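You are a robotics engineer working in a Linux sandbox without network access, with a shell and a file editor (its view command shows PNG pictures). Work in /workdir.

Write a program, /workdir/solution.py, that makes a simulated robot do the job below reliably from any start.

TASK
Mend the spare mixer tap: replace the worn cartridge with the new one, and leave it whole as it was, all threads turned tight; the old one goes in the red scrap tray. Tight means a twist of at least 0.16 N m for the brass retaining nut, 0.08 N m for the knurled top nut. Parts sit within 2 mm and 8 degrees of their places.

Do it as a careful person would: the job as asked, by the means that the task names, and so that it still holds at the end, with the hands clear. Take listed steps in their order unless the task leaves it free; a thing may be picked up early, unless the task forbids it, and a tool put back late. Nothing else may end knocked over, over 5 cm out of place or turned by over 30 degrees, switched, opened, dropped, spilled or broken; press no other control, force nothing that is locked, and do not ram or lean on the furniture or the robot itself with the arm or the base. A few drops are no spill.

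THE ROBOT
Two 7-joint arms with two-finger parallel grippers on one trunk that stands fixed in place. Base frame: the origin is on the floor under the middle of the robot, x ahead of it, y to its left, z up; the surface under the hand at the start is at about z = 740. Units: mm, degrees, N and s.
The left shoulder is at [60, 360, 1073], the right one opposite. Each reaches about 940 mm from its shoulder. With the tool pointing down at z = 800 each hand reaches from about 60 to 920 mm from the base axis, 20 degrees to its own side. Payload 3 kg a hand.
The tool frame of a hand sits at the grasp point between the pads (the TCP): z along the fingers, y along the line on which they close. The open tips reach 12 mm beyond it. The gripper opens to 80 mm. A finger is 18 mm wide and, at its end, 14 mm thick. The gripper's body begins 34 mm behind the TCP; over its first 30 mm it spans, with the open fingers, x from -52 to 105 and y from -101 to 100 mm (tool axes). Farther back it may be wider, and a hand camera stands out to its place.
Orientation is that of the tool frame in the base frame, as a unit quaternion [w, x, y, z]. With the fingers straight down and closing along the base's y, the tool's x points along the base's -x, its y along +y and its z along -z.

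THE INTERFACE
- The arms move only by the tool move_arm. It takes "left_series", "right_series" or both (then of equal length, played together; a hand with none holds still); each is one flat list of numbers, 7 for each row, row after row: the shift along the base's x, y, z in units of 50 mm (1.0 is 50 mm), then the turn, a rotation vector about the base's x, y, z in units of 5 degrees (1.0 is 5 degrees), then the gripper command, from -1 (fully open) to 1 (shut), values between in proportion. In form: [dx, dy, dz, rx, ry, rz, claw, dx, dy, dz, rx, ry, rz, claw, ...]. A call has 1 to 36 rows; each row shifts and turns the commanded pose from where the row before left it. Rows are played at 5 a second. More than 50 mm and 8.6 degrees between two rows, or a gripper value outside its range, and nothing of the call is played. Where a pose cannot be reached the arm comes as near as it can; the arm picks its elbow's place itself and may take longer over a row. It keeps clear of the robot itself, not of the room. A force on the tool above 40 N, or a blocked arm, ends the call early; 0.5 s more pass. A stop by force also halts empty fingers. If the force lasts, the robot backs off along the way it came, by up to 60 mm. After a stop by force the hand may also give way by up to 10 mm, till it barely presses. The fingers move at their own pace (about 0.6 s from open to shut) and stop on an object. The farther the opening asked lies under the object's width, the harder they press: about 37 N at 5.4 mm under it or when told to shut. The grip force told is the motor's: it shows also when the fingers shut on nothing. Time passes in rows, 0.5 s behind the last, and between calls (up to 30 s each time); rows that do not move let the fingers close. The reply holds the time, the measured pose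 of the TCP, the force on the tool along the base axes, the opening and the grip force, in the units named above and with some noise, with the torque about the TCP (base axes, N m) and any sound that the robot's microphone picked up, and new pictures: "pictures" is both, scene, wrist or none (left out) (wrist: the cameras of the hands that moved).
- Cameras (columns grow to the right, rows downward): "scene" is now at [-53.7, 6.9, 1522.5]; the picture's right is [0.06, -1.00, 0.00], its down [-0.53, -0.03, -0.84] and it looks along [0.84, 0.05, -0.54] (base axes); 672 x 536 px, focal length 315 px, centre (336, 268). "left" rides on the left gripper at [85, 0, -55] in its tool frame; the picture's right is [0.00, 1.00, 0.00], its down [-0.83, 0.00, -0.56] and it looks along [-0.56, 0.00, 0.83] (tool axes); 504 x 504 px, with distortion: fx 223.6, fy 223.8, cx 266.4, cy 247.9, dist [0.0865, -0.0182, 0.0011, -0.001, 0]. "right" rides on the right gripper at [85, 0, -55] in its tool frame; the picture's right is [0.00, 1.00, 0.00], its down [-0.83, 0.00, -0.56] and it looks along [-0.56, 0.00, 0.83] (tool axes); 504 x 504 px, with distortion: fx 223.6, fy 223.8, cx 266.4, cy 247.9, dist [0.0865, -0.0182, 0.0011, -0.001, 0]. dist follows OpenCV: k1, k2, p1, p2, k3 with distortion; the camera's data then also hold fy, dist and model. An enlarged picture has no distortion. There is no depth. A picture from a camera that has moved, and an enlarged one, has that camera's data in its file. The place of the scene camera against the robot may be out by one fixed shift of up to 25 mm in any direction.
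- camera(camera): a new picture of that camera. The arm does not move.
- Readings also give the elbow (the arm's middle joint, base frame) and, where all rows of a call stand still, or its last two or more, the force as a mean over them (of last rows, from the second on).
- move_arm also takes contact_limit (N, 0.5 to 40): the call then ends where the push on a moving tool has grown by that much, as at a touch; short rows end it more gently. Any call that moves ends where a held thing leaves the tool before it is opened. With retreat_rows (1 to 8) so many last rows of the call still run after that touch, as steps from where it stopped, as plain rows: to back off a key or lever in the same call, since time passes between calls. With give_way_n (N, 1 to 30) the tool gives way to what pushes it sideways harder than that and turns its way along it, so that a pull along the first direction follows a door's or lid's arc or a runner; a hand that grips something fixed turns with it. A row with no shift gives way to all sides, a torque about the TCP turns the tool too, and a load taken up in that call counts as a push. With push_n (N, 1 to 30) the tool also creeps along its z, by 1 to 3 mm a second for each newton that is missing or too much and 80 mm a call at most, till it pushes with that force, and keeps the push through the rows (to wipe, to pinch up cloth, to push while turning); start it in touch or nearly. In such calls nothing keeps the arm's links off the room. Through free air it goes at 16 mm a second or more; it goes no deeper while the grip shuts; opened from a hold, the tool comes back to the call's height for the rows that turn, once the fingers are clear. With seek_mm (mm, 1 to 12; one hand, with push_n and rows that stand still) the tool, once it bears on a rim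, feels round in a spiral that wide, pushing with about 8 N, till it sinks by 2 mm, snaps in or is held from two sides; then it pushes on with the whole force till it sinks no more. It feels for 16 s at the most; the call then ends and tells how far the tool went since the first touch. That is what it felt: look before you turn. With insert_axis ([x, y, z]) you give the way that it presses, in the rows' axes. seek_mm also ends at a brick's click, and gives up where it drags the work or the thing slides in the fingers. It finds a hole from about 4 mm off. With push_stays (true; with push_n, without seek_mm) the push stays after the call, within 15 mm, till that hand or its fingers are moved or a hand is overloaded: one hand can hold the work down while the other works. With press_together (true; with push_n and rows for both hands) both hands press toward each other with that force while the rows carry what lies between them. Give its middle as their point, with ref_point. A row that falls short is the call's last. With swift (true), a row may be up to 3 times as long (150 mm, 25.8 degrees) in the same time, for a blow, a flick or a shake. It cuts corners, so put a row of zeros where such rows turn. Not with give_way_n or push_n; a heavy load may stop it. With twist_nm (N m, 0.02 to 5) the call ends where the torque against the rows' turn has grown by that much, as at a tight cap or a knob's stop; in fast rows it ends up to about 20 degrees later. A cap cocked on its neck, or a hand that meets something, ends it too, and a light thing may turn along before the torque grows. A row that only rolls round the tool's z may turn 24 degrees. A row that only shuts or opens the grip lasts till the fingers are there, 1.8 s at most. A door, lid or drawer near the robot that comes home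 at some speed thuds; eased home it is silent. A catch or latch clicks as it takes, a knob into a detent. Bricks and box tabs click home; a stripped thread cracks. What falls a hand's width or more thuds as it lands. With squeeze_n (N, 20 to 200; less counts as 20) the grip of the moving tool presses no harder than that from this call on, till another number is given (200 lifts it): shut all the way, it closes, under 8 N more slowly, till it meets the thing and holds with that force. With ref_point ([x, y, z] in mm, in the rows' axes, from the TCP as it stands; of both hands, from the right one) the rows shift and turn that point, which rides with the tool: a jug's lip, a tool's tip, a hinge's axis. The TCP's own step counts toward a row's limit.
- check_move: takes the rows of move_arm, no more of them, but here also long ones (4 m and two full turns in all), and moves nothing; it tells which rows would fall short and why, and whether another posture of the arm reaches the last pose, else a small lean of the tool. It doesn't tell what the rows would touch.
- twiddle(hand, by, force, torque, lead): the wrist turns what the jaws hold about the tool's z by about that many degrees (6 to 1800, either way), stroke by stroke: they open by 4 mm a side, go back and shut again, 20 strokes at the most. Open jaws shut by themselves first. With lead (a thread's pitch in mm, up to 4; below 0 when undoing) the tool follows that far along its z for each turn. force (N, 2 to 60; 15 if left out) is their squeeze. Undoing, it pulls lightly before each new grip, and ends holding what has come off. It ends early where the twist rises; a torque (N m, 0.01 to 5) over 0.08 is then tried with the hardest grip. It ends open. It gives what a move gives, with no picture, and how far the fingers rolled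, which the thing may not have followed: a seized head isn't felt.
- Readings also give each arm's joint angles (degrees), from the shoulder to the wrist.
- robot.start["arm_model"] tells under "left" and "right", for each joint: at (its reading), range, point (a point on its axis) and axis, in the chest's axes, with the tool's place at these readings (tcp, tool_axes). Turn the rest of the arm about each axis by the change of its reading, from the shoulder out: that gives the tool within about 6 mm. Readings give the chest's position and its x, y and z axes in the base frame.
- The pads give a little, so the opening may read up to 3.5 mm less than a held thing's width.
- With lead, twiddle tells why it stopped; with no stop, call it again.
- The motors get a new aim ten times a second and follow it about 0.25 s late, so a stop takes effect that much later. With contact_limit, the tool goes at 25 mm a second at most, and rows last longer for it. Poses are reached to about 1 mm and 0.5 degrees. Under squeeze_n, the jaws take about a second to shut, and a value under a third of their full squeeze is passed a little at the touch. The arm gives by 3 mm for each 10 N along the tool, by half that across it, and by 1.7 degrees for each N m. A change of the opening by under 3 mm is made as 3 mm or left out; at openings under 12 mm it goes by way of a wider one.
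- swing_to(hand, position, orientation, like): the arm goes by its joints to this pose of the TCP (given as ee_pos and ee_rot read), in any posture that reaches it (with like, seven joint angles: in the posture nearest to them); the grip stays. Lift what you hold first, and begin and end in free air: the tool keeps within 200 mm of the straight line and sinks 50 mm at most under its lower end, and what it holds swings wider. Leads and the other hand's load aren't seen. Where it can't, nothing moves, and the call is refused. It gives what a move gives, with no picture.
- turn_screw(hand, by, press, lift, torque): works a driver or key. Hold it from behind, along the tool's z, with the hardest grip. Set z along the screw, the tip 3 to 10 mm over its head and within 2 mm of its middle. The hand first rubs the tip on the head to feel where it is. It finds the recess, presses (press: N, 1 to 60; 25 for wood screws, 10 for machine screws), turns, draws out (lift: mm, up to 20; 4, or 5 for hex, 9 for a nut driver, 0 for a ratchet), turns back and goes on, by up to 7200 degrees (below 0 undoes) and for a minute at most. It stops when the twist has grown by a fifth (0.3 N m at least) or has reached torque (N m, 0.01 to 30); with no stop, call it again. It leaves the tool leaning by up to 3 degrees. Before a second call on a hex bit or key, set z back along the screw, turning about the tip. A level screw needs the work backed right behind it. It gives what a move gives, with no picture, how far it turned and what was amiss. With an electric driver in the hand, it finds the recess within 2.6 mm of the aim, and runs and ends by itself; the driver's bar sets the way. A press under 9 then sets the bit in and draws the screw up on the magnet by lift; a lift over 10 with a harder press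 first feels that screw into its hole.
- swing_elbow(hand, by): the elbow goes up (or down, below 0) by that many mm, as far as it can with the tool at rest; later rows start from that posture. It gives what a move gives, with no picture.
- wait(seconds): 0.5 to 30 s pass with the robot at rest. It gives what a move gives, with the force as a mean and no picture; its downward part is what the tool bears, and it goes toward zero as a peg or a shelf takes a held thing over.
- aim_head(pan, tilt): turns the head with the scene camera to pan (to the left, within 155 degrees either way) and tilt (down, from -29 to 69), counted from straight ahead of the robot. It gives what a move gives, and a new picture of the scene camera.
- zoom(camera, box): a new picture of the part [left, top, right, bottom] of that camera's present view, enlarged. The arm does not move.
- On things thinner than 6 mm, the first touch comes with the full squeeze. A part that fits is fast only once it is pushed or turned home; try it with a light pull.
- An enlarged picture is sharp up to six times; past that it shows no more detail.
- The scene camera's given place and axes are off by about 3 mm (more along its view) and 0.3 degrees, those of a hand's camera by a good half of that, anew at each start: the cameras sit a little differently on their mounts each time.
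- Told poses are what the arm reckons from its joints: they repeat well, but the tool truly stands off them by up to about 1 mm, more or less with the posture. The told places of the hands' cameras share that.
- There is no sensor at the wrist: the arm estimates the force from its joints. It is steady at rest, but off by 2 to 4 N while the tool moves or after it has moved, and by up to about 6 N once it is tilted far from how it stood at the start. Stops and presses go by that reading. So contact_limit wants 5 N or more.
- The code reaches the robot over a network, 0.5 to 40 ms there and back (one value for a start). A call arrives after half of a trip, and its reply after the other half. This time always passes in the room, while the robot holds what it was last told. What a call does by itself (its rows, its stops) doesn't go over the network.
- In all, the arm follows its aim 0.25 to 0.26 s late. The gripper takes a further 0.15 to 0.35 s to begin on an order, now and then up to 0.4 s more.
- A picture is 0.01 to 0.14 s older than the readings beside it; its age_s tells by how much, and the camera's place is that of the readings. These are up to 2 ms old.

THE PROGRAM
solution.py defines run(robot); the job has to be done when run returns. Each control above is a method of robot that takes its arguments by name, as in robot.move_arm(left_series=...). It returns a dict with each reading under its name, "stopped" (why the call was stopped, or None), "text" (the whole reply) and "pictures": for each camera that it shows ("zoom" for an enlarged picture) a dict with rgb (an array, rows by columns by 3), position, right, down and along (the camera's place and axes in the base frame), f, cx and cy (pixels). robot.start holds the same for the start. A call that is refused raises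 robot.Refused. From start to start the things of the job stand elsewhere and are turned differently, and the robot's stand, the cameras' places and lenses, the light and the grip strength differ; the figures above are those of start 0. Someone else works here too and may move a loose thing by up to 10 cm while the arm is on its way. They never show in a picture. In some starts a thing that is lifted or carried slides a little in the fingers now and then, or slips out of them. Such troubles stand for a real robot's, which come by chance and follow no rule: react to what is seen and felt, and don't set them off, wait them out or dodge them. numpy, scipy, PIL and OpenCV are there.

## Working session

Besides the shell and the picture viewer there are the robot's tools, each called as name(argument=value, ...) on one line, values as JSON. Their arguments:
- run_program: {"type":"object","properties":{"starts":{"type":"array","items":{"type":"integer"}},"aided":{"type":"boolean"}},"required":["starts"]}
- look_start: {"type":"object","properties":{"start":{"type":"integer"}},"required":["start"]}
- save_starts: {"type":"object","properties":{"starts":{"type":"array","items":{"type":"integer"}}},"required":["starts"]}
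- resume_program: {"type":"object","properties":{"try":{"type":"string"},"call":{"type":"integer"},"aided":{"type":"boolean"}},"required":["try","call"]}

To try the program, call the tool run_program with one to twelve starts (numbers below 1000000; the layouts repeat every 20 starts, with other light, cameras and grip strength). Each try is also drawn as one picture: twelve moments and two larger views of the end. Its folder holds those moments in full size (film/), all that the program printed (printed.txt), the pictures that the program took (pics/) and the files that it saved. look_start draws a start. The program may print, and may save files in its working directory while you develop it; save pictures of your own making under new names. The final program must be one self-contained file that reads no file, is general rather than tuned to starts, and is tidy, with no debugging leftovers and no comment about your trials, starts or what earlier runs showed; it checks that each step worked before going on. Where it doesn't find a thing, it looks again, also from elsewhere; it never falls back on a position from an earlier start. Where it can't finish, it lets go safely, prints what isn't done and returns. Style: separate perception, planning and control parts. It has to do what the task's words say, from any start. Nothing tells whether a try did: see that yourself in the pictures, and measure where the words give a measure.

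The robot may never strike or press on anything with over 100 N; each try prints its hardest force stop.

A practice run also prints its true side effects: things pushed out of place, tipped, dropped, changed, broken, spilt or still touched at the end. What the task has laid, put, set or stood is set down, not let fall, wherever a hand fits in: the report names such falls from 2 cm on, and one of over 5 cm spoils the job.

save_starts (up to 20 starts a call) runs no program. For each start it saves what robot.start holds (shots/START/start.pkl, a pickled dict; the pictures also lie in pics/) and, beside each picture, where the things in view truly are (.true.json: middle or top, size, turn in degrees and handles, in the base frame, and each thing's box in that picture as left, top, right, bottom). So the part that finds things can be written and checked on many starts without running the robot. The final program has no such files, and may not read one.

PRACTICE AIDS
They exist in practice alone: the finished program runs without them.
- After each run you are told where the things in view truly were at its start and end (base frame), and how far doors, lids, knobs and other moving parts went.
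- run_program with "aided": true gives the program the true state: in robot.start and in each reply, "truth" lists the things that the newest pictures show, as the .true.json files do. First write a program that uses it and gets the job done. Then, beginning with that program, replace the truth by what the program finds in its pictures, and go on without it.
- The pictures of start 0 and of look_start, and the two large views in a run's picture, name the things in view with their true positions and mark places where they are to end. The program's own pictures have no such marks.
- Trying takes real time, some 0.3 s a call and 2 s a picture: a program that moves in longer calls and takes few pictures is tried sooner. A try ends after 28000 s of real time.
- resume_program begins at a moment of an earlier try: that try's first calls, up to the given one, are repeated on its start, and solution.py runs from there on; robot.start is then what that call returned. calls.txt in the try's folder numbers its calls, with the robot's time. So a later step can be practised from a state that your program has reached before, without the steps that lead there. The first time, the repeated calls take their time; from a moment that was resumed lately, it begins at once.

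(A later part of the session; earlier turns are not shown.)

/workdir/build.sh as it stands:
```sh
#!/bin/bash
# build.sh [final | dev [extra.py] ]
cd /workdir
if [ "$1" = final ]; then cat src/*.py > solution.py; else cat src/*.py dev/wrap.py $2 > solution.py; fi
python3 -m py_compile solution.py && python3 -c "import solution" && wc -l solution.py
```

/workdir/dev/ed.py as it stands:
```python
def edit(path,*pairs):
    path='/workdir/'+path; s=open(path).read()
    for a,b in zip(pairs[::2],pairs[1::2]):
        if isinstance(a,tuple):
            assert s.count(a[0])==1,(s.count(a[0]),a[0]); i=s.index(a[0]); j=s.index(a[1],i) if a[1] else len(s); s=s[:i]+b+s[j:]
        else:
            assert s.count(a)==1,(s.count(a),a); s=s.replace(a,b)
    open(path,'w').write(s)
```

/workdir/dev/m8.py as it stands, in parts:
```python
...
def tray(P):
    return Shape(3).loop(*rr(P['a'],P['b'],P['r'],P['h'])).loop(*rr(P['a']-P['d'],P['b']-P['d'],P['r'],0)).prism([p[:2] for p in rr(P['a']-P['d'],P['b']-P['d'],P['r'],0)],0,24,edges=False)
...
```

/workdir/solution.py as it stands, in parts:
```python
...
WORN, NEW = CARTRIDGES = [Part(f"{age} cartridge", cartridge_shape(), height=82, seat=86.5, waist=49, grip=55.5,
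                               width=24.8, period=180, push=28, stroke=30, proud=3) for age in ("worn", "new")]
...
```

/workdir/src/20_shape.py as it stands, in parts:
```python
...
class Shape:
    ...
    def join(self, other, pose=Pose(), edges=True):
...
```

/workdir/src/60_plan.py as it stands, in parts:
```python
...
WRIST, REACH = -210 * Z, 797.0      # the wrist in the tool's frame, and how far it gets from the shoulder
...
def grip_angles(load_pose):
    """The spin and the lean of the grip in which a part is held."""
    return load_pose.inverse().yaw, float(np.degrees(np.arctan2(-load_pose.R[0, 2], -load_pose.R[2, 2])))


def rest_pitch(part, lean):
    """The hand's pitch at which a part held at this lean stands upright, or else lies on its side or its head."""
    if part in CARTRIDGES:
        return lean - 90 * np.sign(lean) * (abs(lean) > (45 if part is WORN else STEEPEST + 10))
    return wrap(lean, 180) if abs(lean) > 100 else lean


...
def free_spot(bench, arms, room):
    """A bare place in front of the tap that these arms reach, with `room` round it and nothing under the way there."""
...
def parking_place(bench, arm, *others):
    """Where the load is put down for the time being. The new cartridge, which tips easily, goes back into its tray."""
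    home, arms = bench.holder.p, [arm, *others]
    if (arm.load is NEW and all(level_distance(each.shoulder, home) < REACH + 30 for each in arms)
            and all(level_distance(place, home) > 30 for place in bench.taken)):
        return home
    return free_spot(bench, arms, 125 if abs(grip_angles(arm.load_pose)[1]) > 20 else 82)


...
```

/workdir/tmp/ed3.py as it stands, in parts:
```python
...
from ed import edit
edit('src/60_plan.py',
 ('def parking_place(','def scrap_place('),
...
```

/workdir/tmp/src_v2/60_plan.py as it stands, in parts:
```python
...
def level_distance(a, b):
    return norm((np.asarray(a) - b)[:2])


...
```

```bash
cd /workdir && python3 - <<'EOF'
import sys; sys.path.insert(0,'dev')
from ed import edit
edit('src/60_plan.py',
'''    """Where the load is put down for the time being. The new cartridge, which tips easily, goes back into its tray."""
    home, arms = bench.holder.p, [arm, *others]
    if (arm.load is NEW and all(level_distance(each.shoulder, home) < REACH + 30 for each in arms)
            and all(level_distance(place, home) > 30 for place in bench.taken)):
        return home
    return free_spot(bench, arms, 125 if abs(grip_angles(arm.load_pose)[1]) > 20 else 82)
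''',
'''    """Where the load is put down for the time being. The new cartridge, which tips easily, is stood in its tray."""
    home, arms, lean = bench.holder.p, [arm, *others], grip_angles(arm.load_pose)[1]
    if (arm.load is NEW and rest_pitch(NEW, lean) == lean
            and all(level_distance(each.shoulder, home) < REACH + 30 for each in arms)
            and all(level_distance(place, home) > 30 for place in bench.taken)):
        return home
    return free_spot(bench, arms, 125 if abs(lean) > 20 else 82)
''')
EOF
./build.sh final && python3 - <<'EOF'
import ast,re,collections
s=open('/workdir/solution.py').read()
t=ast.parse(s)
names=set()
for n in ast.walk(t):
    if isinstance(n,(ast.FunctionDef,ast.ClassDef)): names.add(n.name)
    if isinstance(n,ast.Name) and isinstance(n.ctx,ast.Store): names.add(n.id)
    if isinstance(n,ast.Attribute) and isinstance(n.ctx,ast.Store): names.add(n.attr)
    if isinstance(n,ast.arg): names.add(n.arg)
    if isinstance(n,ast.alias): names.add(n.asname or n.name)
c=collections.Counter(re.findall(r'\w+',s))
print([n for n in names if c[n]<2])
print(max(len(l) for l in s.splitlines()))
EOF
python3 -m pyflakes solution.py 2>&1 | head; grep -n -i 'open(\|truth\|imwrite\|debug\|start [0-9]' solution.py
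```

```text
1881 solution.py
['__matmul__', '__call__', 'TURN_Y', 'TURN_X']
132
python3.13: No module named pyflakes
```

run_program(starts=[10,11,12,13,14,15,16,17,18,19])

```text
start 10: the program ran to its end; ended at 608 s after 377 calls; force stops 0; side effects: none; picture: runs/053_start10/film.png
truly, at the start (base frame, mm): spare mixer tap middle [799.0, 100.0, 805.0], turned -92.0 degrees; new cartridge middle [830.0, 364.0, 787.0], turned -89.0 degrees; tap lever middle [778.0, 101.0, 898.0], turned -92.0 degrees; dome cover middle [811.0, 99.0, 878.0], turned -92.0 degrees; knurled top nut middle [811.0, 99.0, 909.0], turned -92.0 degrees; red scrap tray top [830.0, -199.0, 745.0], turned -84.0 degrees; scrap tray middle [830.0, -199.0, 754.0], turned -84.0 degrees
truly, at the end (base frame, mm): spare mixer tap middle [799.0, 100.0, 805.0], turned -92.0 degrees; new cartridge middle [811.0, 100.0, 868.0], turned -90.0 degrees; tap lever middle [778.0, 101.0, 899.0], turned -93.0 degrees; dome cover middle [811.0, 99.0, 878.0], turned -84.0 degrees; knurled top nut middle [811.0, 99.0, 909.0], turned -91.0 degrees; worn cartridge middle [817.0, -238.0, 786.0], turned -92.0 degrees; red scrap tray top [830.0, -199.0, 745.0], turned -84.0 degrees
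Setback: the lever slipped out of the fingers
The tap is mended, and the worn cartridge is in the scrap tray.

start 11: the program ran to its end; ended at 586 s after 356 calls; force stops 0; side effects: none; picture: runs/053_start11/film.png
truly, at the start (base frame, mm): spare mixer tap middle [743.0, 168.0, 808.0], turned -91.0 degrees; new cartridge middle [760.0, 427.0, 790.0], turned -94.0 degrees; tap lever middle [722.0, 169.0, 902.0], turned -91.0 degrees; dome cover middle [755.0, 168.0, 881.0], turned -91.0 degrees; knurled top nut middle [755.0, 168.0, 912.0], turned -91.0 degrees; red scrap tray top [739.0, -130.0, 748.0], turned -90.0 degrees; scrap tray middle [739.0, -130.0, 757.0], turned -90.0 degrees; spares tray middle [760.0, 427.0, 753.0], turned -94.0 degrees
truly, at the end (base frame, mm): spare mixer tap middle [744.0, 168.0, 808.0], turned -91.0 degrees; new cartridge middle [755.0, 168.0, 871.0], turned -88.0 degrees; tap lever middle [722.0, 168.0, 902.0], turned -89.0 degrees; dome cover middle [755.0, 168.0, 881.0], turned -100.0 degrees; knurled top nut middle [755.0, 168.0, 912.0], turned -83.0 degrees; worn cartridge middle [710.0, -92.0, 789.0], turned -95.0 degrees; red scrap tray top [739.0, -130.0, 748.0], turned -90.0 degrees
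Setback: the lever slipped out of the fingers
The tap is mended, and the worn cartridge is in the scrap tray.

start 12: the program ran to its end; ended at 560 s after 340 calls; force stops 0; side effects: none; picture: runs/053_start12/film.png
truly, at the start (base frame, mm): spare mixer tap middle [682.0, 153.0, 811.0], turned -91.0 degrees; new cartridge middle [692.0, 430.0, 793.0], turned -87.0 degrees; tap lever middle [661.0, 153.0, 904.0], turned -91.0 degrees; dome cover middle [694.0, 153.0, 884.0], turned -91.0 degrees; knurled top nut middle [694.0, 153.0, 914.0], turned -91.0 degrees; red scrap tray top [715.0, -147.0, 751.0], turned -91.0 degrees; scrap tray middle [715.0, -147.0, 759.0], turned -91.0 degrees
truly, at the end (base frame, mm): spare mixer tap middle [682.0, 153.0, 811.0], turned -90.0 degrees; new cartridge middle [694.0, 153.0, 874.0], turned -88.0 degrees; tap lever middle [661.0, 152.0, 904.0], turned -89.0 degrees; dome cover middle [694.0, 153.0, 884.0], turned -91.0 degrees; knurled top nut middle [694.0, 153.0, 914.0], turned -89.0 degrees; worn cartridge middle [693.0, -109.0, 792.0], turned -91.0 degrees; red scrap tray top [715.0, -147.0, 751.0], turned -91.0 degrees; spares tray middle [692.0, 429.0, 756.0], turned -87.0 degrees
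The tap is mended, and the worn cartridge is in the scrap tray.

start 13: the program ran to its end; ended at 563 s after 337 calls; force stops 0; side effects: none; picture: runs/053_start13/film.png
truly, at the start (base frame, mm): spare mixer tap middle [771.0, 136.0, 796.0], turned -89.0 degrees; new cartridge middle [785.0, 394.0, 778.0], turned -91.0 degrees; tap lever middle [750.0, 136.0, 889.0], turned -89.0 degrees; dome cover middle [782.0, 136.0, 869.0], turned -89.0 degrees; knurled top nut middle [782.0, 136.0, 900.0], turned -89.0 degrees; red scrap tray top [810.0, -158.0, 736.0], turned -87.0 degrees; spares tray middle [785.0, 394.0, 741.0], turned -91.0 degrees
truly, at the end (base frame, mm): spare mixer tap middle [771.0, 136.0, 796.0], turned -89.0 degrees; new cartridge middle [782.0, 136.0, 859.0], turned -85.0 degrees; tap lever middle [749.0, 135.0, 889.0], turned -88.0 degrees; dome cover middle [782.0, 136.0, 869.0], turned -89.0 degrees; knurled top nut middle [782.0, 136.0, 900.0], turned -95.0 degrees; worn cartridge middle [807.0, -133.0, 777.0], turned -123.0 degrees; red scrap tray top [810.0, -158.0, 736.0], turned -87.0 degrees
The tap is mended, and the worn cartridge is in the scrap tray.

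start 14: the program ran to its end; ended at 68 s after 56 calls; force stops 0; side effects: none; picture: runs/053_start14/film.png
truly, at the start (base frame, mm): spare mixer tap middle [720.0, -12.0, 800.0], turned -96.0 degrees; new cartridge middle [765.0, 277.0, 782.0], turned -106.0 degrees; tap lever middle [699.0, -9.0, 893.0], turned -96.0 degrees; dome cover middle [731.0, -13.0, 873.0], turned -96.0 degrees; knurled top nut middle [731.0, -13.0, 903.0], turned -96.0 degrees; red scrap tray top [700.0, -306.0, 740.0], turned -86.0 degrees; scrap tray middle [700.0, -306.0, 748.0], turned -86.0 degrees; spares tray middle [765.0, 277.0, 745.0], turned -106.0 degrees
truly, at the end (base frame, mm): spare mixer tap middle [720.0, -12.0, 800.0], turned -96.0 degrees; new cartridge middle [765.0, 277.0, 782.0], turned -106.0 degrees; tap lever middle [699.0, -7.0, 893.0], turned -100.0 degrees; dome cover middle [731.0, -13.0, 873.0], turned -96.0 degrees; knurled top nut middle [731.0, -13.0, 903.0], turned -27.0 degrees; red scrap tray top [700.0, -306.0, 740.0], turned -86.0 degrees
Setback: the right arm fell short of its goal
Setback: the right arm fell short of its goal
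Setback: the right arm fell short of its goal
Setback: the right arm fell short of its goal
Setback: the right arm fell short of its goal
Setback: the right arm fell short of its goal
Setback: the right arm fell short of its goal
Setback: the right arm fell short of its goal
Setback: the right arm fell short of its goal
Setback: the right arm fell short of its goal
Setback: the right arm fell short of its goal
Setback: the right arm fell short of its goal
Setback: the right arm fell short of its goal
Setback: the right arm fell short of its goal
While clearing the hands: the right arm fell short of its goal
Not done: remove the top nut, remove the lever, remove the dome cover, remove the brass nut, scrap the worn cartridge, install the new cartridge, install the brass nut, install the dome cover, install the lever, install the top nut, recheck the lever.

start 15: the program ran to its end; ended at 549 s after 341 calls; force stops 0; side effects: none; picture: runs/053_start15/film.png
truly, at the start (base frame, mm): spare mixer tap middle [784.0, 58.0, 795.0], turned -91.0 degrees; new cartridge middle [804.0, 322.0, 777.0], turned -91.0 degrees; tap lever middle [763.0, 59.0, 888.0], turned -91.0 degrees; dome cover middle [795.0, 58.0, 868.0], turned -91.0 degrees; knurled top nut middle [795.0, 58.0, 898.0], turned -91.0 degrees; red scrap tray top [769.0, -251.0, 735.0], turned -76.0 degrees; spares tray middle [804.0, 322.0, 740.0], turned -91.0 degrees; scrap tray middle [769.0, -251.0, 743.0], turned -76.0 degrees
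truly, at the end (base frame, mm): spare mixer tap middle [784.0, 59.0, 795.0], turned -92.0 degrees; new cartridge middle [795.0, 59.0, 858.0], turned -89.0 degrees; tap lever middle [762.0, 59.0, 888.0], turned -91.0 degrees; dome cover middle [795.0, 59.0, 868.0], turned -92.0 degrees; knurled top nut middle [795.0, 59.0, 898.0], turned -86.0 degrees; worn cartridge middle [762.0, -240.0, 775.0], turned -132.0 degrees; red scrap tray top [769.0, -251.0, 735.0], turned -76.0 degrees
The tap is mended, and the worn cartridge is in the scrap tray.

start 16: the program ran to its end; ended at 568 s after 343 calls; force stops 0; side effects: none; picture: runs/053_start16/film.png
truly, at the start (base frame, mm): spare mixer tap middle [735.0, 154.0, 811.0], turned -85.0 degrees; new cartridge middle [712.0, 403.0, 793.0], turned -85.0 degrees; tap lever middle [714.0, 152.0, 904.0], turned -85.0 degrees; dome cover middle [746.0, 155.0, 884.0], turned -85.0 degrees; knurled top nut middle [746.0, 155.0, 915.0], turned -85.0 degrees; red scrap tray top [815.0, -105.0, 751.0], turned -86.0 degrees; scrap tray middle [815.0, -105.0, 759.0], turned -86.0 degrees
truly, at the end (base frame, mm): spare mixer tap middle [735.0, 154.0, 811.0], turned -85.0 degrees; new cartridge middle [746.0, 156.0, 874.0], turned -82.0 degrees; tap lever middle [714.0, 152.0, 904.0], turned -84.0 degrees; dome cover middle [746.0, 155.0, 884.0], turned -87.0 degrees; knurled top nut middle [746.0, 155.0, 915.0], turned -83.0 degrees; worn cartridge middle [806.0, -79.0, 791.0], turned -121.0 degrees; red scrap tray top [815.0, -105.0, 751.0], turned -86.0 degrees; spares tray middle [712.0, 403.0, 756.0], turned -85.0 degrees
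The tap is mended, and the worn cartridge is in the scrap tray.

start 17: the program ran to its end; ended at 598 s after 364 calls; force stops 0; side effects: none; picture: runs/053_start17/film.png
truly, at the start (base frame, mm): spare mixer tap middle [673.0, 114.0, 811.0], turned -87.0 degrees; new cartridge middle [665.0, 396.0, 793.0], turned -86.0 degrees; tap lever middle [651.0, 113.0, 904.0], turned -87.0 degrees; dome cover middle [684.0, 114.0, 884.0], turned -87.0 degrees; knurled top nut middle [684.0, 114.0, 914.0], turned -87.0 degrees; red scrap tray top [682.0, -201.0, 751.0], turned -83.0 degrees; scrap tray middle [682.0, -201.0, 759.0], turned -83.0 degrees; spares tray middle [665.0, 396.0, 756.0], turned -86.0 degrees
truly, at the end (base frame, mm): spare mixer tap middle [673.0, 114.0, 811.0], turned -87.0 degrees; new cartridge middle [684.0, 114.0, 874.0], turned -84.0 degrees; tap lever middle [651.0, 112.0, 904.0], turned -86.0 degrees; dome cover middle [684.0, 114.0, 884.0], turned -87.0 degrees; knurled top nut middle [684.0, 114.0, 914.0], turned -82.0 degrees; worn cartridge middle [655.0, -168.0, 792.0], turned -88.0 degrees; red scrap tray top [682.0, -201.0, 751.0], turned -83.0 degrees; spares tray middle [665.0, 396.0, 756.0], turned -86.0 degrees
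Setback: the brass nut has shifted in the fingers
The tap is mended, and the worn cartridge is in the scrap tray.

start 18: the program ran to its end; ended at 579 s after 339 calls; force stops 0; side effects: none; picture: runs/053_start18/film.png
truly, at the start (base frame, mm): spare mixer tap middle [750.0, 169.0, 804.0], turned -91.0 degrees; new cartridge middle [773.0, 438.0, 786.0], turned -93.0 degrees; tap lever middle [729.0, 169.0, 897.0], turned -91.0 degrees; dome cover middle [762.0, 168.0, 877.0], turned -91.0 degrees; knurled top nut middle [762.0, 168.0, 908.0], turned -91.0 degrees; red scrap tray top [775.0, -125.0, 744.0], turned -93.0 degrees; scrap tray middle [775.0, -125.0, 753.0], turned -93.0 degrees
truly, at the end (base frame, mm): spare mixer tap middle [750.0, 169.0, 804.0], turned -91.0 degrees; new cartridge middle [762.0, 168.0, 867.0], turned -88.0 degrees; tap lever middle [729.0, 168.0, 898.0], turned -90.0 degrees; dome cover middle [762.0, 168.0, 877.0], turned -92.0 degrees; knurled top nut middle [762.0, 168.0, 908.0], turned -92.0 degrees; worn cartridge middle [753.0, -84.0, 785.0], turned -123.0 degrees; red scrap tray top [775.0, -125.0, 744.0], turned -93.0 degrees
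The tap is mended, and the worn cartridge is in the scrap tray.

start 19: the program ran to its end; ended at 569 s after 341 calls; force stops 0; side effects: none; picture: runs/053_start19/film.png
truly, at the start (base frame, mm): spare mixer tap middle [742.0, 155.0, 812.0], turned -83.0 degrees; new cartridge middle [715.0, 406.0, 794.0], turned -82.0 degrees; tap lever middle [721.0, 152.0, 906.0], turned -83.0 degrees; dome cover middle [753.0, 156.0, 886.0], turned -83.0 degrees; knurled top nut middle [753.0, 156.0, 916.0], turned -83.0 degrees; red scrap tray top [784.0, -148.0, 752.0], turned -86.0 degrees; spares tray middle [715.0, 406.0, 757.0], turned -82.0 degrees; scrap tray middle [784.0, -148.0, 761.0], turned -86.0 degrees
truly, at the end (base frame, mm): spare mixer tap middle [742.0, 155.0, 812.0], turned -83.0 degrees; new cartridge middle [753.0, 156.0, 876.0], turned -80.0 degrees; tap lever middle [721.0, 152.0, 906.0], turned -82.0 degrees; dome cover middle [753.0, 156.0, 886.0], turned -75.0 degrees; knurled top nut middle [753.0, 156.0, 916.0], turned -85.0 degrees; worn cartridge middle [760.0, -114.0, 793.0], turned -117.0 degrees; red scrap tray top [784.0, -148.0, 752.0], turned -86.0 degrees; spares tray middle [715.0, 406.0, 757.0], turned -82.0 degrees
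The tap is mended, and the worn cartridge is in the scrap tray.
```

```bash
cd /workdir && ls runs/053_start14 && cut -c1-420 runs/053_start14/calls.txt | sed -n 1,60p
```

```text
calls.txt
film
film.png
pics
printed.txt
solution.py
1 0.9 s move_arm
2 1.9 s wait
3 1.9 s zoom
4 1.9 s zoom
5 2.1 s zoom
6 3.4 s move_arm
7 4.4 s wait
8 4.4 s zoom
9 4.4 s zoom
10 4.5 s zoom
11 6.7 s zoom
12 6.9 s zoom
13 7.1 s zoom
14 10.0 s move_arm
15 12.1 s move_arm
16 13.1 s wait
17 13.1 s zoom
18 14.2 s move_arm
19 15.2 s wait
20 15.2 s zoom
21 17.3 s move_arm
22 20.1 s move_arm
23 21.1 s wait
24 21.1 s zoom
25 22.2 s move_arm
26 23.2 s wait
27 23.2 s zoom
28 25.2 s move_arm
29 26.2 s wait
30 26.2 s zoom
31 26.4 s zoom
32 27.9 s move_arm
33 28.9 s wait
34 30.4 s move_arm
35 32.0 s move_arm
36 33.3 s move_arm
37 37.3 s move_arm
38 38.4 s move_arm
39 39.5 s move_arm
40 41.0 s move_arm
41 43.3 s move_arm
42 44.8 s move_arm
43 46.3 s move_arm
44 48.2 s move_arm
45 49.3 s move_arm
46 50.4 s move_arm
47 51.5 s move_arm
48 52.6 s move_arm
49 53.7 s move_arm
50 54.8 s move_arm
51 55.9 s move_arm
52 57.0 s move_arm
53 58.1 s move_arm
54 59.2 s move_arm
55 62.8 s move_arm
56 68.4 s swing_to
```

View /workdir/runs/053_start14/film.png

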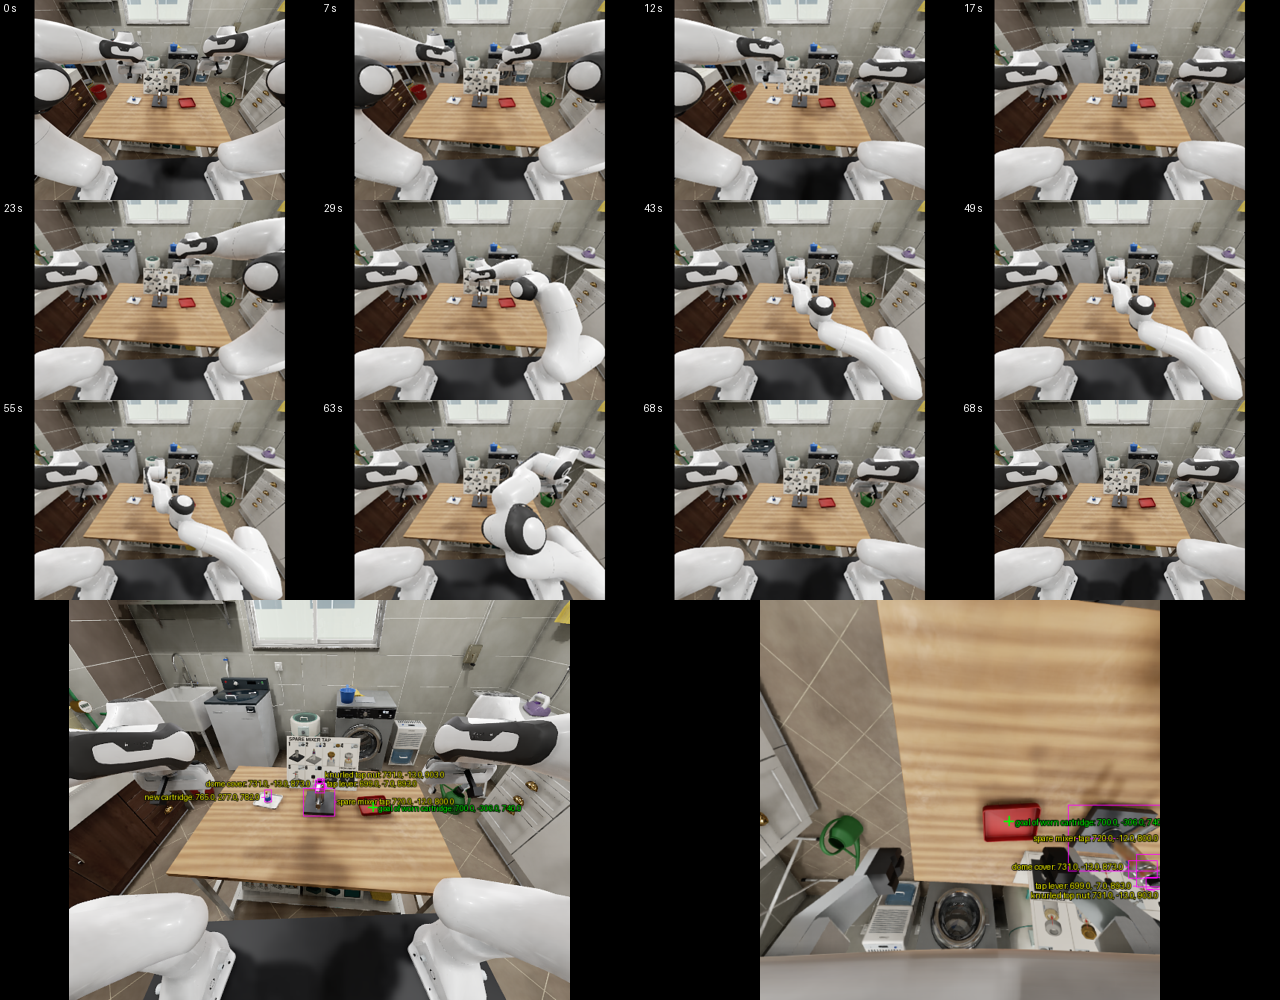

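```bash
cd /workdir && cp solution.py tmp/final_053.py && ./build.sh dev && cat dev/wrap.py && cat lg.sh
```

```text
1965 solution.py

# ---- development wrapper
import pickle, time, traceback, os
np.set_printoptions(precision=2, suppress=True, linewidth=200)
_LOG=None; _REPLAY=None; _HOOK=None
def L(*a):
    print(*a,file=_LOG); _LOG.flush()
def PS(p): return 'None' if p is None else f'{p.p} yaw {p.yaw:.1f} tilt {min(p.tilt,180-p.tilt):.1f}'
class _Robot:
    def __init__(s,r):
        s.r=r; s.Refused=r.Refused; s.n=0; s.tape=[]; s.old=[]; s.start=r.start
        if _REPLAY:
            d,n=_REPLAY; T=pickle.load(open(f'/workdir/runs/{d}/tape.pkl','rb')); s.start=T[0]; s.old=T[1:n+1]
        s.tape.append(s.start)
    def __getattr__(s,name):
        def f(**k):
            if s.old:
                nm,kk,r=s.old.pop(0); assert nm==name,(s.n,nm,name)
                if name=='zoom':
                    z=dict(r['pictures']['zoom']); z['rgb']=cv2.imdecode(z['rgb'],1); r=dict(r,pictures={'zoom':z})
            else: r=getattr(s.r,name)(**k)
            s.n+=1
            if name=='zoom':
                z=dict(r['pictures']['zoom']); z['rgb']=cv2.imencode('.png',np.asarray(z['rgb'],np.uint8))[1]; s.tape.append((name,k,dict(r,pictures={'zoom':z})))
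                View.count=s.n; View.truth=r.get('truth')
                return r
            s.tape.append((name,k,r))
            if name in('check_move','camera'):
                if 'every row' not in r['text']: L(' ',s.n,name,r['text'][:200])
                return r
            sides=[x for x in('left','right') if x+'_series' in k or k.get('hand')==x] or s.sides; s.sides=sides
            for h in sides:
                q=Pose(r[h+'_ee_pos'],Rotation.from_quat(np.roll(r[h+'_ee_rot'],-1)).as_matrix())
                extra=[l[:110] for l in r['text'].split('\n') if not l.startswith(('left_','right_','clock','chest','head pan','left joints','right joints','stops so'))]
                L(f'  {s.n} {name[:4]} {h[0]} n{len(k.get(h+"_series",[]))//7}',{a:b for a,b in k.items() if 'series' not in a and a!='seconds'} or '','t',r['clock'],PS(q),'q7',r[h+'_joint angles'][-1],'F',r[h+'_ft_force'],'Tz',r[h+'_torque'][2],'w',r[h+'_width'],'g',r[h+'_grip_force'],extra or '')
            return r
        return f
_vi=View.__init__
def _init(s,*a):
    _vi(s,*a); s.n=View.count
View.__init__=_init
_k=[0]
def _draw(view,shape,pose,text):
    im=view.rgb.copy(); p,t=view.outline(shape,pose)
    if len(p):
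        P=pose(p); uv=view.project(P); d,w=view.nearest_edges(uv,view.normals(P,t@pose.R.T),2)
        for (u,v),ww in zip(uv,w): cv2.circle(im,(int(round(u)),int(round(v))),1,(0,255,0) if ww>.3 else (255,0,0),-1)
    cv2.putText(im,text,(4,498),0,.5,(0,255,255),1); _k[0]+=1
    cv2.imwrite(f'o{view.n:03d}_{_k[0]:03d}.jpg',im[...,::-1])
_search=search
def search(views,shape,guesses,*a,**k):
    import sys
    t=time.process_time(); f=_search(views,shape,guesses,*a,**k); who=sys._getframe(1).f_code.co_name+'<'+sys._getframe(2).f_code.co_name
    L(f'    #{views[0].n} {who} score {f.score:.2f}',PS(f.pose),f'({len(guesses)} guesses {time.process_time()-t:.1f}s)')
    _draw(views[0],shape,f.pose,f'{who} {f.score:.2f}'); return f
def _trace(cls,name):
    fn=getattr(cls,name)
    def g(s,*a,**k):
        tag=name+' '+' '.join(getattr(x,'name',getattr(x,'side',getattr(x,'__name__',''))) for x in a)
        if name not in('check_load','find_tap','inspect','measure','fetch','park','choose_grip','choose_rest','take','examine'): L('>',tag)
        if _HOOK: _HOOK(s,name,a)
        try: r=fn(s,*a,**k)
        except Trouble as e: 
            if not hasattr(e,'told'): e.told=1; L('!',tag,e)
            raise
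        if name=='check_load': L('   = held',a[0].load.name,a[0].load_pose.p,rotvec(turn(Y,180)@a[0].load_pose.R))
        if name=='inspect' and a[0] in s.bench.fitted: L('   = seat',a[0].name,PS(s.bench.fitted[a[0]]),'tap',PS(s.bench.tap))
        if name=='choose_grip': L('   = grip',r[0].side,PS(r[1].tool),'spin, lean',np.round(grip_angles(r[1].tool.inverse()@r[1].target)),'open',r[1].opening)
        if name=='examine': L('   = examined',a[1],round(r.score,2),PS(r.pose),round(r.pose.tilt))
        return r
    g.__name__=name; setattr(cls,name,g)
for _n,_f in list(vars(Job).items()):
    if callable(_f) and _n not in('__init__','travel','run','other','attempt','rest','get_ready','can_travel','close_view','look_out','nearest'): _trace(Job,_n)
_put=put_on
def put_on(arm,goal):
    try: _put(arm,goal)
    finally: L('   = put',arm.pose.p-goal.p)
_run=run
def run(robot):
    global _LOG
    _LOG=open('log.txt','w'); r=_Robot(robot)
    try: _run(r)
    except Exception: e=traceback.format_exc(); L(e); print(e[-300:])
    finally: pickle.dump(r.tape,open('tape.pkl','wb'))
#!/bin/bash
# lg.sh run from to : compact log between call numbers
awk -v a=${2:-0} -v b=${3:-9999} '/^  [0-9]+ /{n=$1} /^Traceback/{exit} n>=a&&n<=b' /workdir/runs/$1/log.txt | grep -v ' wait ' | sed -E "s/stopped in row ([0-9]+) \([a-z]+ hand\): the force on the tool changed.{0,60}/STOPF \1/; s/stopped in row ([0-9]+) \([a-z]+ hand\): the torque grew.{0,70}/STOPT \1/; s/contact_limit/cl/; s/[{}']//g; s/ +/ /g; s/ move / /; s/\([0-9]+ guesses 0\.[0-9]s\)//; s/\[ /[/g" | cut -c1-${W:-230}
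```

run_program(starts=[14])

```text
start 14: the program ran to its end; ended at 73 s after 56 calls; force stops 0; side effects: none; picture: runs/054_start14/film.png
truly, at the start (base frame, mm): spare mixer tap middle [720.0, -12.0, 800.0], turned -96.0 degrees; new cartridge middle [765.0, 277.0, 782.0], turned -106.0 degrees; tap lever middle [699.0, -9.0, 893.0], turned -96.0 degrees; dome cover middle [731.0, -13.0, 873.0], turned -96.0 degrees; knurled top nut middle [731.0, -13.0, 903.0], turned -96.0 degrees; red scrap tray top [700.0, -306.0, 740.0], turned -86.0 degrees; scrap tray middle [700.0, -306.0, 748.0], turned -86.0 degrees; spares tray middle [765.0, 277.0, 745.0], turned -106.0 degrees
truly, at the end (base frame, mm): spare mixer tap middle [720.0, -12.0, 800.0], turned -96.0 degrees; new cartridge middle [765.0, 277.0, 782.0], turned -106.0 degrees; tap lever middle [699.0, -8.0, 893.0], turned -100.0 degrees; dome cover middle [731.0, -13.0, 873.0], turned -96.0 degrees; knurled top nut middle [731.0, -13.0, 903.0], turned -26.0 degrees; red scrap tray top [700.0, -306.0, 740.0], turned -86.0 degrees
Setback: the right arm fell short of its goal
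Setback: the right arm fell short of its goal
Setback: the right arm fell short of its goal
Setback: the right arm fell short of its goal
Setback: the right arm fell short of its goal
Setback: the right arm fell short of its goal
Setback: the right arm fell short of its goal
Setback: the right arm fell short of its goal
Setback: the right arm fell short of its goal
Setback: the right arm fell short of its goal
Setback: the right arm fell short of its goal
Setback: the right arm fell short of its goal
Setback: the right arm fell short of its goal
Setback: the right arm fell short of its goal
While clearing the hands: the right arm fell short of its goal
Not done: remove the top nut, remove the lever, remove the dome cover, remove the brass nut, scrap the worn cartridge, install the new cartridge, install the brass nut, install the dome cover, install the lever, install the top nut, recheck the lever.
```

```bash
cd /workdir && W=330 ./lg.sh 054_start14 20 46; python3 - <<'EOF'
import pickle,numpy as np
T=pickle.load(open('/workdir/runs/054_start14/tape.pkl','rb'))
print(T[0]['arm_model']['right'])
print(T[0]['arm_model']['left'])
for i,(n,k,r) in enumerate(T[1:],1):
    if n!='zoom' and 13<i<46: print(i,n,r['right_joint angles'],r['right_elbow'])
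print(T[37][2]['text'])
EOF
```

```text
 21 l n7 t 19.2 [420.9 419.6 1090.2] yaw -0.0 tilt 0.2 q7 -5.2 F [-0.1, -0.1, -0.5] Tz -0.13 w 66.0 g 0.1 
 22 r n7 t 21.3 [454.3 -155.6 1115.5] yaw -6.0 tilt 25.0 q7 25.1 F [-1.9, -0.5, 1.6] Tz 0.12 w 66.0 g 0.1 
 25 r n3 t 24.2 [589.6 -200.5 1115.2] yaw -5.7 tilt 10.0 q7 21.1 F [-0.9, 2.3, -0.4] Tz -0.02 w 66.0 g 0.0 
> remove top nut
> take_off top nut
 28 r n7 t 27.9 [730.6 -14.6 939.8] yaw -5.8 tilt 0.4 q7 37.5 F [-2.2, 1.2, -0.2] Tz -0.1 w 66.0 g 0.1 
 #30 measure_stand<find_tap score 0.70 [730.59 -13.38 735.28] yaw -6.0 tilt 0.0 
 #31 measure_neck<inspect score 0.73 [731.19 -13.41 734.65] yaw -5.9 tilt 0.0 
 #31 fit_part<<genexpr> score 0.80 [731.44 -13.35 895.37] yaw -5.8 tilt 0.0 
 = seat top nut [0.62 0.31 160.49] yaw 0.0 tilt 0.0 tap [730.79 -13.6 734.88] yaw -5.9 tilt 0.0
 32 r n2 t 31.4 [731.5 -12.3 928.9] yaw -5.8 tilt 0.4 q7 37.6 F [-1.8, 1.2, -0.2] Tz 0.05 w 43.0 g 0.1 
 34 r n5 cl: 10 t 33.9 [731.5 -13. 911.1] yaw -5.8 tilt 0.3 q7 37.5 F [-0.4, 2.7, 2.0] Tz 0.14 w 43.0 g 0.1 
 35 r n1 squeeze_n: 200 t 35.5 [731.5 -13.2 911.1] yaw -5.8 tilt 0.3 q7 37.5 F [-1.3, 0.9, 1.9] Tz 0.17 w 22.6 g 35.5 
 36 r n4 twist_nm: 0.9 t 36.8 [731.2 -12.7 911.3] yaw 63.8 tilt 0.4 q7 -28.1 F [0.6, 2.6, 2.3] Tz 0.02 w 22.6 g 35.0 
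 37 r n16 squeeze_n: 200 t 40.5 [731.6 -12.7 911. ] yaw -117.2 tilt 0.2 q7 118.8 F [0.3, 0.6, 0.9] Tz -0.01 w 35.5 g 0.1 [right hand out of reach, approached as far as the arm can: row 10 (row 10: joint 7 at its end (1 is at the sho]
 38 r n1 t 41.7 [731.3 -12.7 911.1] yaw -117.2 tilt 0.2 q7 118.8 F [-1.6, 1.0, -0.1] Tz 0.01 w 22.6 g 35.1 
! take_off top nut the right arm fell short of its goal
> free_hands 
 39 l n1 t 43.5 [419.8 419.8 1089.7] yaw -0.0 tilt 0.2 q7 -5.2 F [-0.4, 1.4, 0.3] Tz 0.04 w 80.0 g 0.0 
 40 r n12 cl: 10 t 45.1 [731.3 -12.7 911.1] yaw -117.2 tilt 0.2 q7 118.8 F [-0.1, 1.1, 0.1] Tz 0.02 w 22.6 g 35.3 [STOPF 5
 41 r n6 t 47.2 [731.4 -13.5 929.7] yaw -117.7 tilt 0.1 q7 118.9 F [-1.1, 0.7, 1.6] Tz -0.02 w 38.6 g 0.2 [right hand out of reach, approached as far as the arm can: row 3 (row 3: joint 7 at its end (1 is at the shoul]
! free_hands the right arm fell short of its goal
> free_hands 
 42 r n6 t 48.7 [731.4 -13.6 929.7] yaw -117.7 tilt 0.1 q7 118.9 F [-1.3, 0.8, 1.4] Tz -0.03 w 54.6 g 0.0 [right hand out of reach, approached as far as the arm can: row 3 (row 3: joint 7 at its end (1 is at the shoul]
! free_hands the right arm fell short of its goal
> free_hands 
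 43 r n6 t 50.2 [731.4 -13.6 929.7] yaw -117.7 tilt 0.1 q7 118.9 F [-1.0, 0.7, 1.7] Tz -0.02 w 70.6 g 0.0 [right hand out of reach, approached as far as the arm can: row 3 (row 3: joint 7 at its end (1 is at the shoul]
! free_hands the right arm fell short of its goal
> free_hands 
 44 r n6 t 51.9 [731.3 -12.7 928.6] yaw -117.7 tilt 0.1 q7 118.9 F [-1.2, 0.2, 1.0] Tz -0.17 w 79.6 g 0.1 [right hand out of reach, approached as far as the arm can: row 3 (row 3: joint 7 at its end (1 is at the shoul]
! free_hands the right arm fell short of its goal
> free_hands 
 45 r n6 t 53.0 [731.4 -13.4 929.8] yaw -117.7 tilt 0.1 q7 118.8 F [-1.1, 1.5, -0.8] Tz -0.07 w 79.6 g 0.1 [right hand out of reach, approached as far as the arm can: row 3 (row 3: joint 7 at its end (1 is at the shoul]
! free_hands the right arm fell short of its goal
> free_hands 
 46 r n6 t 54.1 [731.4 -13.5 929.7] yaw -117.7 tilt 0.1 q7 118.8 F [-1.0, 1.4, -0.8] Tz -0.08 w 79.6 g 0.0 [right hand out of reach, approached as far as the arm can: row 3 (row 3: joint 7 at its end (1 is at the shoul]
! free_hands the right arm fell short of its goal
> free_hands 
{'at': [-2.3, -6.07, 0.55, 113.93, 0.05, 72.15, -1.7], 'range': [[-164.0, 164.0], [-99.0, 99.0], [-164.0, 164.0], [6.0, 174.0], [-164.0, 164.0], [-33.0, 179.0], [-209.0, 119.0]], 'point': [[60.0, -360.0, 0.0], [60.0, -360.0, 0.0], [26.6, -358.7, 314.2], [108.6, -361.2, 323.0], [499.2, -373.2, 283.7], [499.2, -373.2, 283.7], [587.2, -375.9, 176.7]], 'axis': [[0.0, 0.0, 1.0], [0.0402, 0.9992, 0.0], [-0.1057, 0.0042, 0.9944], [0.0306, 0.9995, -0.001], [0.9514, -0.0295, -0.3066], [0.0309, 0.9995, -0.0001], [-0.0001, -0.0001, -1.0]], 'slides': [False, False, False, False, False, False, False], 'tcp': [587.2, -375.9, 76.7], 'tool_axes': [[-1.0, 0.0012, 0.0001], [0.0012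, 1.0, -0.0001], [-0.0001, -0.0001, -1.0]]}
{'at': [12.88, 1.93, 5.23, 107.77, -0.21, 70.3, 18.14], 'range': [[-164.0, 164.0], [-99.0, 99.0], [-164.0, 164.0], [6.0, 174.0], [-164.0, 164.0], [-33.0, 179.0], [-209.0, 119.0]], 'point': [[60.0, 360.0, 0.0], [60.0, 360.0, 0.0], [70.4, 357.6, 315.8], [148.7, 332.0, 313.1], [518.7, 210.8, 261.4], [518.7, 210.8, 261.4], [602.4, 183.4, 154.4]], 'axis': [[0.0, 0.0, -1.0], [0.2229, 0.9748, 0.0], [-0.0328, 0.0075, -0.9994], [0.3108, 0.9505, -0.0031], [-0.8946, 0.2936, 0.3368], [0.312, 0.9501, 0.0004], [-0.0004, -0.0003, 1.0]], 'slides': [False, False, False, False, False, False, False], 'tcp': [602.4, 183.4, 54.4], 'tool_axes': [[-1.0, 0.0007, -0.0004], [0.0007, 1.0, 0.0003], [0.0004, 0.0003, -1.0]]}
14 move_arm [-4.4, -34.0, -4.5, 148.5, -2.7, 65.2, -7.2] [-49.0, -358.0, 1381.1]
15 move_arm [-4.4, -34.0, -4.6, 148.5, -2.7, 65.2, -7.2] [-49.0, -358.0, 1381.1]
16 wait [-4.4, -34.0, -4.6, 148.5, -2.6, 65.2, -7.2] [-49.0, -358.0, 1381.1]
18 move_arm [-4.4, -34.0, -4.5, 148.5, -2.7, 65.2, -7.2] [-49.0, -358.0, 1381.1]
19 wait [-4.4, -34.0, -4.6, 148.5, -2.6, 65.2, -7.2] [-49.0, -358.0, 1381.1]
21 move_arm [-4.4, -33.9, -4.6, 148.4, -2.6, 65.2, -7.2] [-47.9, -358.2, 1381.0]
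22 move_arm [7.5, -5.9, 14.1, 116.5, 12.4, 91.9, 25.1] [104.0, -334.1, 1396.0]
23 wait [7.4, -6.1, 14.0, 116.7, 12.6, 91.8, 24.9] [103.1, -333.9, 1396.0]
25 move_arm [4.7, 5.1, 11.3, 104.0, 2.6, 80.3, 21.1] [166.9, -335.2, 1380.9]
26 wait [4.7, 5.1, 11.3, 104.0, 2.6, 80.3, 21.1] [166.9, -335.2, 1380.9]
28 move_arm [19.8, 46.2, 11.3, 69.3, -9.2, 65.4, 37.5] [322.0, -248.0, 1232.9]
29 wait [19.8, 46.2, 11.3, 69.3, -9.2, 65.4, 37.5] [322.0, -248.0, 1232.9]
32 move_arm [20.1, 47.4, 11.1, 68.8, -9.4, 64.7, 37.6] [324.0, -246.0, 1227.1]
33 wait [20.1, 47.4, 11.1, 68.9, -9.4, 64.7, 37.6] [324.0, -246.0, 1227.1]
34 move_arm [19.8, 48.3, 11.1, 70.1, -9.2, 62.3, 37.5] [327.1, -246.9, 1222.9]
35 move_arm [19.8, 48.2, 11.1, 70.1, -9.2, 62.3, 37.5] [327.1, -246.9, 1222.9]
36 move_arm [12.8, 50.1, 22.1, 69.3, -18.4, 64.0, -28.1] [337.0, -265.2, 1216.9]
37 move_arm [66.2, 80.0, -82.5, 65.5, 77.7, 87.3, 118.8] [261.0, -107.1, 1118.0]
38 move_arm [66.2, 79.9, -82.5, 65.5, 77.7, 87.4, 118.8] [261.0, -107.1, 1118.0]
39 move_arm [66.2, 79.9, -82.5, 65.5, 77.7, 87.4, 118.8] [261.0, -107.1, 1118.0]
40 move_arm [66.2, 79.7, -82.2, 65.6, 77.3, 87.1, 118.8] [261.0, -107.1, 1118.0]
41 move_arm [66.3, 84.5, -91.6, 64.8, 85.7, 93.6, 118.9] [262.0, -105.2, 1105.0]
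42 move_arm [66.3, 84.5, -91.5, 64.9, 85.6, 93.6, 118.9] [262.0, -105.2, 1105.0]
43 move_arm [66.3, 84.5, -91.5, 64.9, 85.6, 93.6, 118.9] [262.0, -105.2, 1105.0]
44 move_arm [66.2, 85.7, -93.1, 64.7, 87.4, 94.5, 118.9] [262.0, -105.0, 1100.9]
45 move_arm [66.2, 85.6, -93.1, 64.8, 87.3, 94.5, 118.8] [262.2, -104.8, 1102.1]
clock: 40.5
left_ee_pos: [421.0, 419.9, 1089.8]
left_ee_rot: [-0.001, 0.0, 1.0, 0.001]
left_ft_force: [-0.4, 1.7, 0.7]
left_torque: [-0.14, -0.03, -0.03]
left_width: 66.0
left_grip_force: 0.1
left_joint angles: [-0.8, -33.7, -7.7, 148.1, -4.8, 65.5, -5.2]
left_elbow: [-48.0, 370.0, 1381.2]
right_ee_pos: [731.6, -12.7, 911.0]
right_ee_rot: [0.001, 0.854, 0.521, 0.001]
right_ft_force: [0.3, 0.6, 0.9]
right_torque: [-0.01, -0.11, -0.01]
right_width: 35.5
right_grip_force: 0.1
right_joint angles: [66.2, 80.0, -82.5, 65.5, 77.7, 87.3, 118.8]
right_elbow: [261.0, -107.1, 1118.0]
right hand out of reach, approached as far as the arm can: row 10 (row 10: joint 7 at its end (1 is at the shoulder); short by 0.0 mm and 12.0 degrees)
right joints allow a turn about the tool's z of: [0.0, -330.0]
chest position: [-0.1, -0.0, 1073.0]
chest axes: [[1.0, 0.0001, 0.0], [-0.0001, 1.0, 0.0], [0.0, 0.0, 1.0]]
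head pan, tilt: [-2.0, 42.5]
```

```bash
cd /workdir && ls shots | head -30; ls dev; python3 - <<'EOF'
import json,glob,numpy as np
for s in range(20):
    fs=glob.glob(f'/workdir/shots/{s}/pics/*scene*.true.json')
    if not fs: continue
    d=json.load(open(fs[0]))
    if s==0: print(str(d)[:600])
    it=d if isinstance(d,list) else d.get('things',d)
    o={t['name']:t for t in it} if isinstance(it,list) else it
    def P(n):
        t=o.get(n); return None if t is None else np.array(t.get('middle',t.get('top')))
    out=[]
    for n in('dome cover','new cartridge','red scrap tray'):
        p=P(n)
        out.append('-' if p is None else f'{p.round()} L{np.hypot(p[0]-60,p[1]-360):.0f} R{np.hypot(p[0]-60,p[1]+360):.0f}')
    print(s,' | '.join(out))
EOF
```

```text
0
1
2
3
4
5
6
7
8
9
a1.py
core.py
data.py
drops.py
e1.py
e2.py
ed.py
h2.py
handle.py
heights.py
levercases.py
levertest.py
lib0.py
m1.py
m2.py
m3.py
m4.py
m5.py
m6.py
m7.py
m8.py
mock.py
n1.py
n2.py
n3.py
pads.py
pull.py
sets.py
setup1.py
stats.py
t1.py
t9.py
tape.py
tune.py
turns.py
u1.py
u2.py
u3.py
u4.py
v1.py
wrap.py
x.py
x1.py
{'time_s': 0.0, 'things': [{'name': 'spare mixer tap', 'centre': [813.0, 119.0, 803.0], 'size': [160.0, 192.0, 128.0], 'yaw': -93.0, 'tilt': 0, 'foot_top_z': [739.0, 867.0], 'box': [288, 294, 340, 338]}, {'name': 'new cartridge', 'centre': [839.0, 378.0, 785.0], 'size': [35.0, 35.0, 82.0], 'yaw': -93.0, 'tilt': 0, 'foot_top_z': [744.0, 826.0], 'box': [241, 296, 251, 315]}, {'name': 'tap lever', 'centre': [792.0, 120.0, 897.0], 'size': [42.0, 106.0, 23.0], 'yaw': -93.0, 'tilt': 2, 'foot_top_z': [884.0, 910.0], 'box': [306, 282, 320, 301]}, {'name': 'dome cover', 'centre': [824.0, 118.0, 877.0],AttributeError: 'NoneType' object has no attribute 'rint'

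The above exception was the direct cause of the following exception:

Traceback (most recent call last):
  File "<stdin>", line 14, in <module>
TypeError: loop of ufunc does not support argument 0 of type NoneType which has no callable rint method
```

save_starts(starts=[10,11,12,13,14,15,16,17,18,19,34,54,74,35,30,1014,500014,999994])

```text
shots/10: start.pkl, pics/000_scene.true.json, pics/000_right.true.json, pics/000_left.true.json
shots/11: start.pkl, pics/000_scene.true.json, pics/000_right.true.json, pics/000_left.true.json
shots/12: start.pkl, pics/000_scene.true.json, pics/000_right.true.json, pics/000_left.true.json
shots/13: start.pkl, pics/000_scene.true.json, pics/000_right.true.json, pics/000_left.true.json
shots/14: start.pkl, pics/000_scene.true.json, pics/000_right.true.json, pics/000_left.true.json
shots/15: start.pkl, pics/000_scene.true.json, pics/000_right.true.json, pics/000_left.true.json
shots/16: start.pkl, pics/000_scene.true.json, pics/000_right.true.json, pics/000_left.true.json
shots/17: start.pkl, pics/000_scene.true.json, pics/000_right.true.json, pics/000_left.true.json
shots/18: start.pkl, pics/000_scene.true.json, pics/000_right.true.json, pics/000_left.true.json
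shots/19: start.pkl, pics/000_scene.true.json, pics/000_right.true.json, pics/000_left.true.json
shots/34: start.pkl, pics/000_scene.true.json, pics/000_right.true.json, pics/000_left.true.json
shots/54: start.pkl, pics/000_scene.true.json, pics/000_right.true.json, pics/000_left.true.json
shots/74: start.pkl, pics/000_scene.true.json, pics/000_right.true.json, pics/000_left.true.json
shots/35: start.pkl, pics/000_scene.true.json, pics/000_right.true.json, pics/000_left.true.json
shots/30: start.pkl, pics/000_scene.true.json, pics/000_right.true.json, pics/000_left.true.json
shots/1014: start.pkl, pics/000_scene.true.json, pics/000_right.true.json, pics/000_left.true.json
shots/500014: start.pkl, pics/000_scene.true.json, pics/000_right.true.json, pics/000_left.true.json
shots/999994: start.pkl, pics/000_scene.true.json, pics/000_right.true.json, pics/000_left.true.json
```

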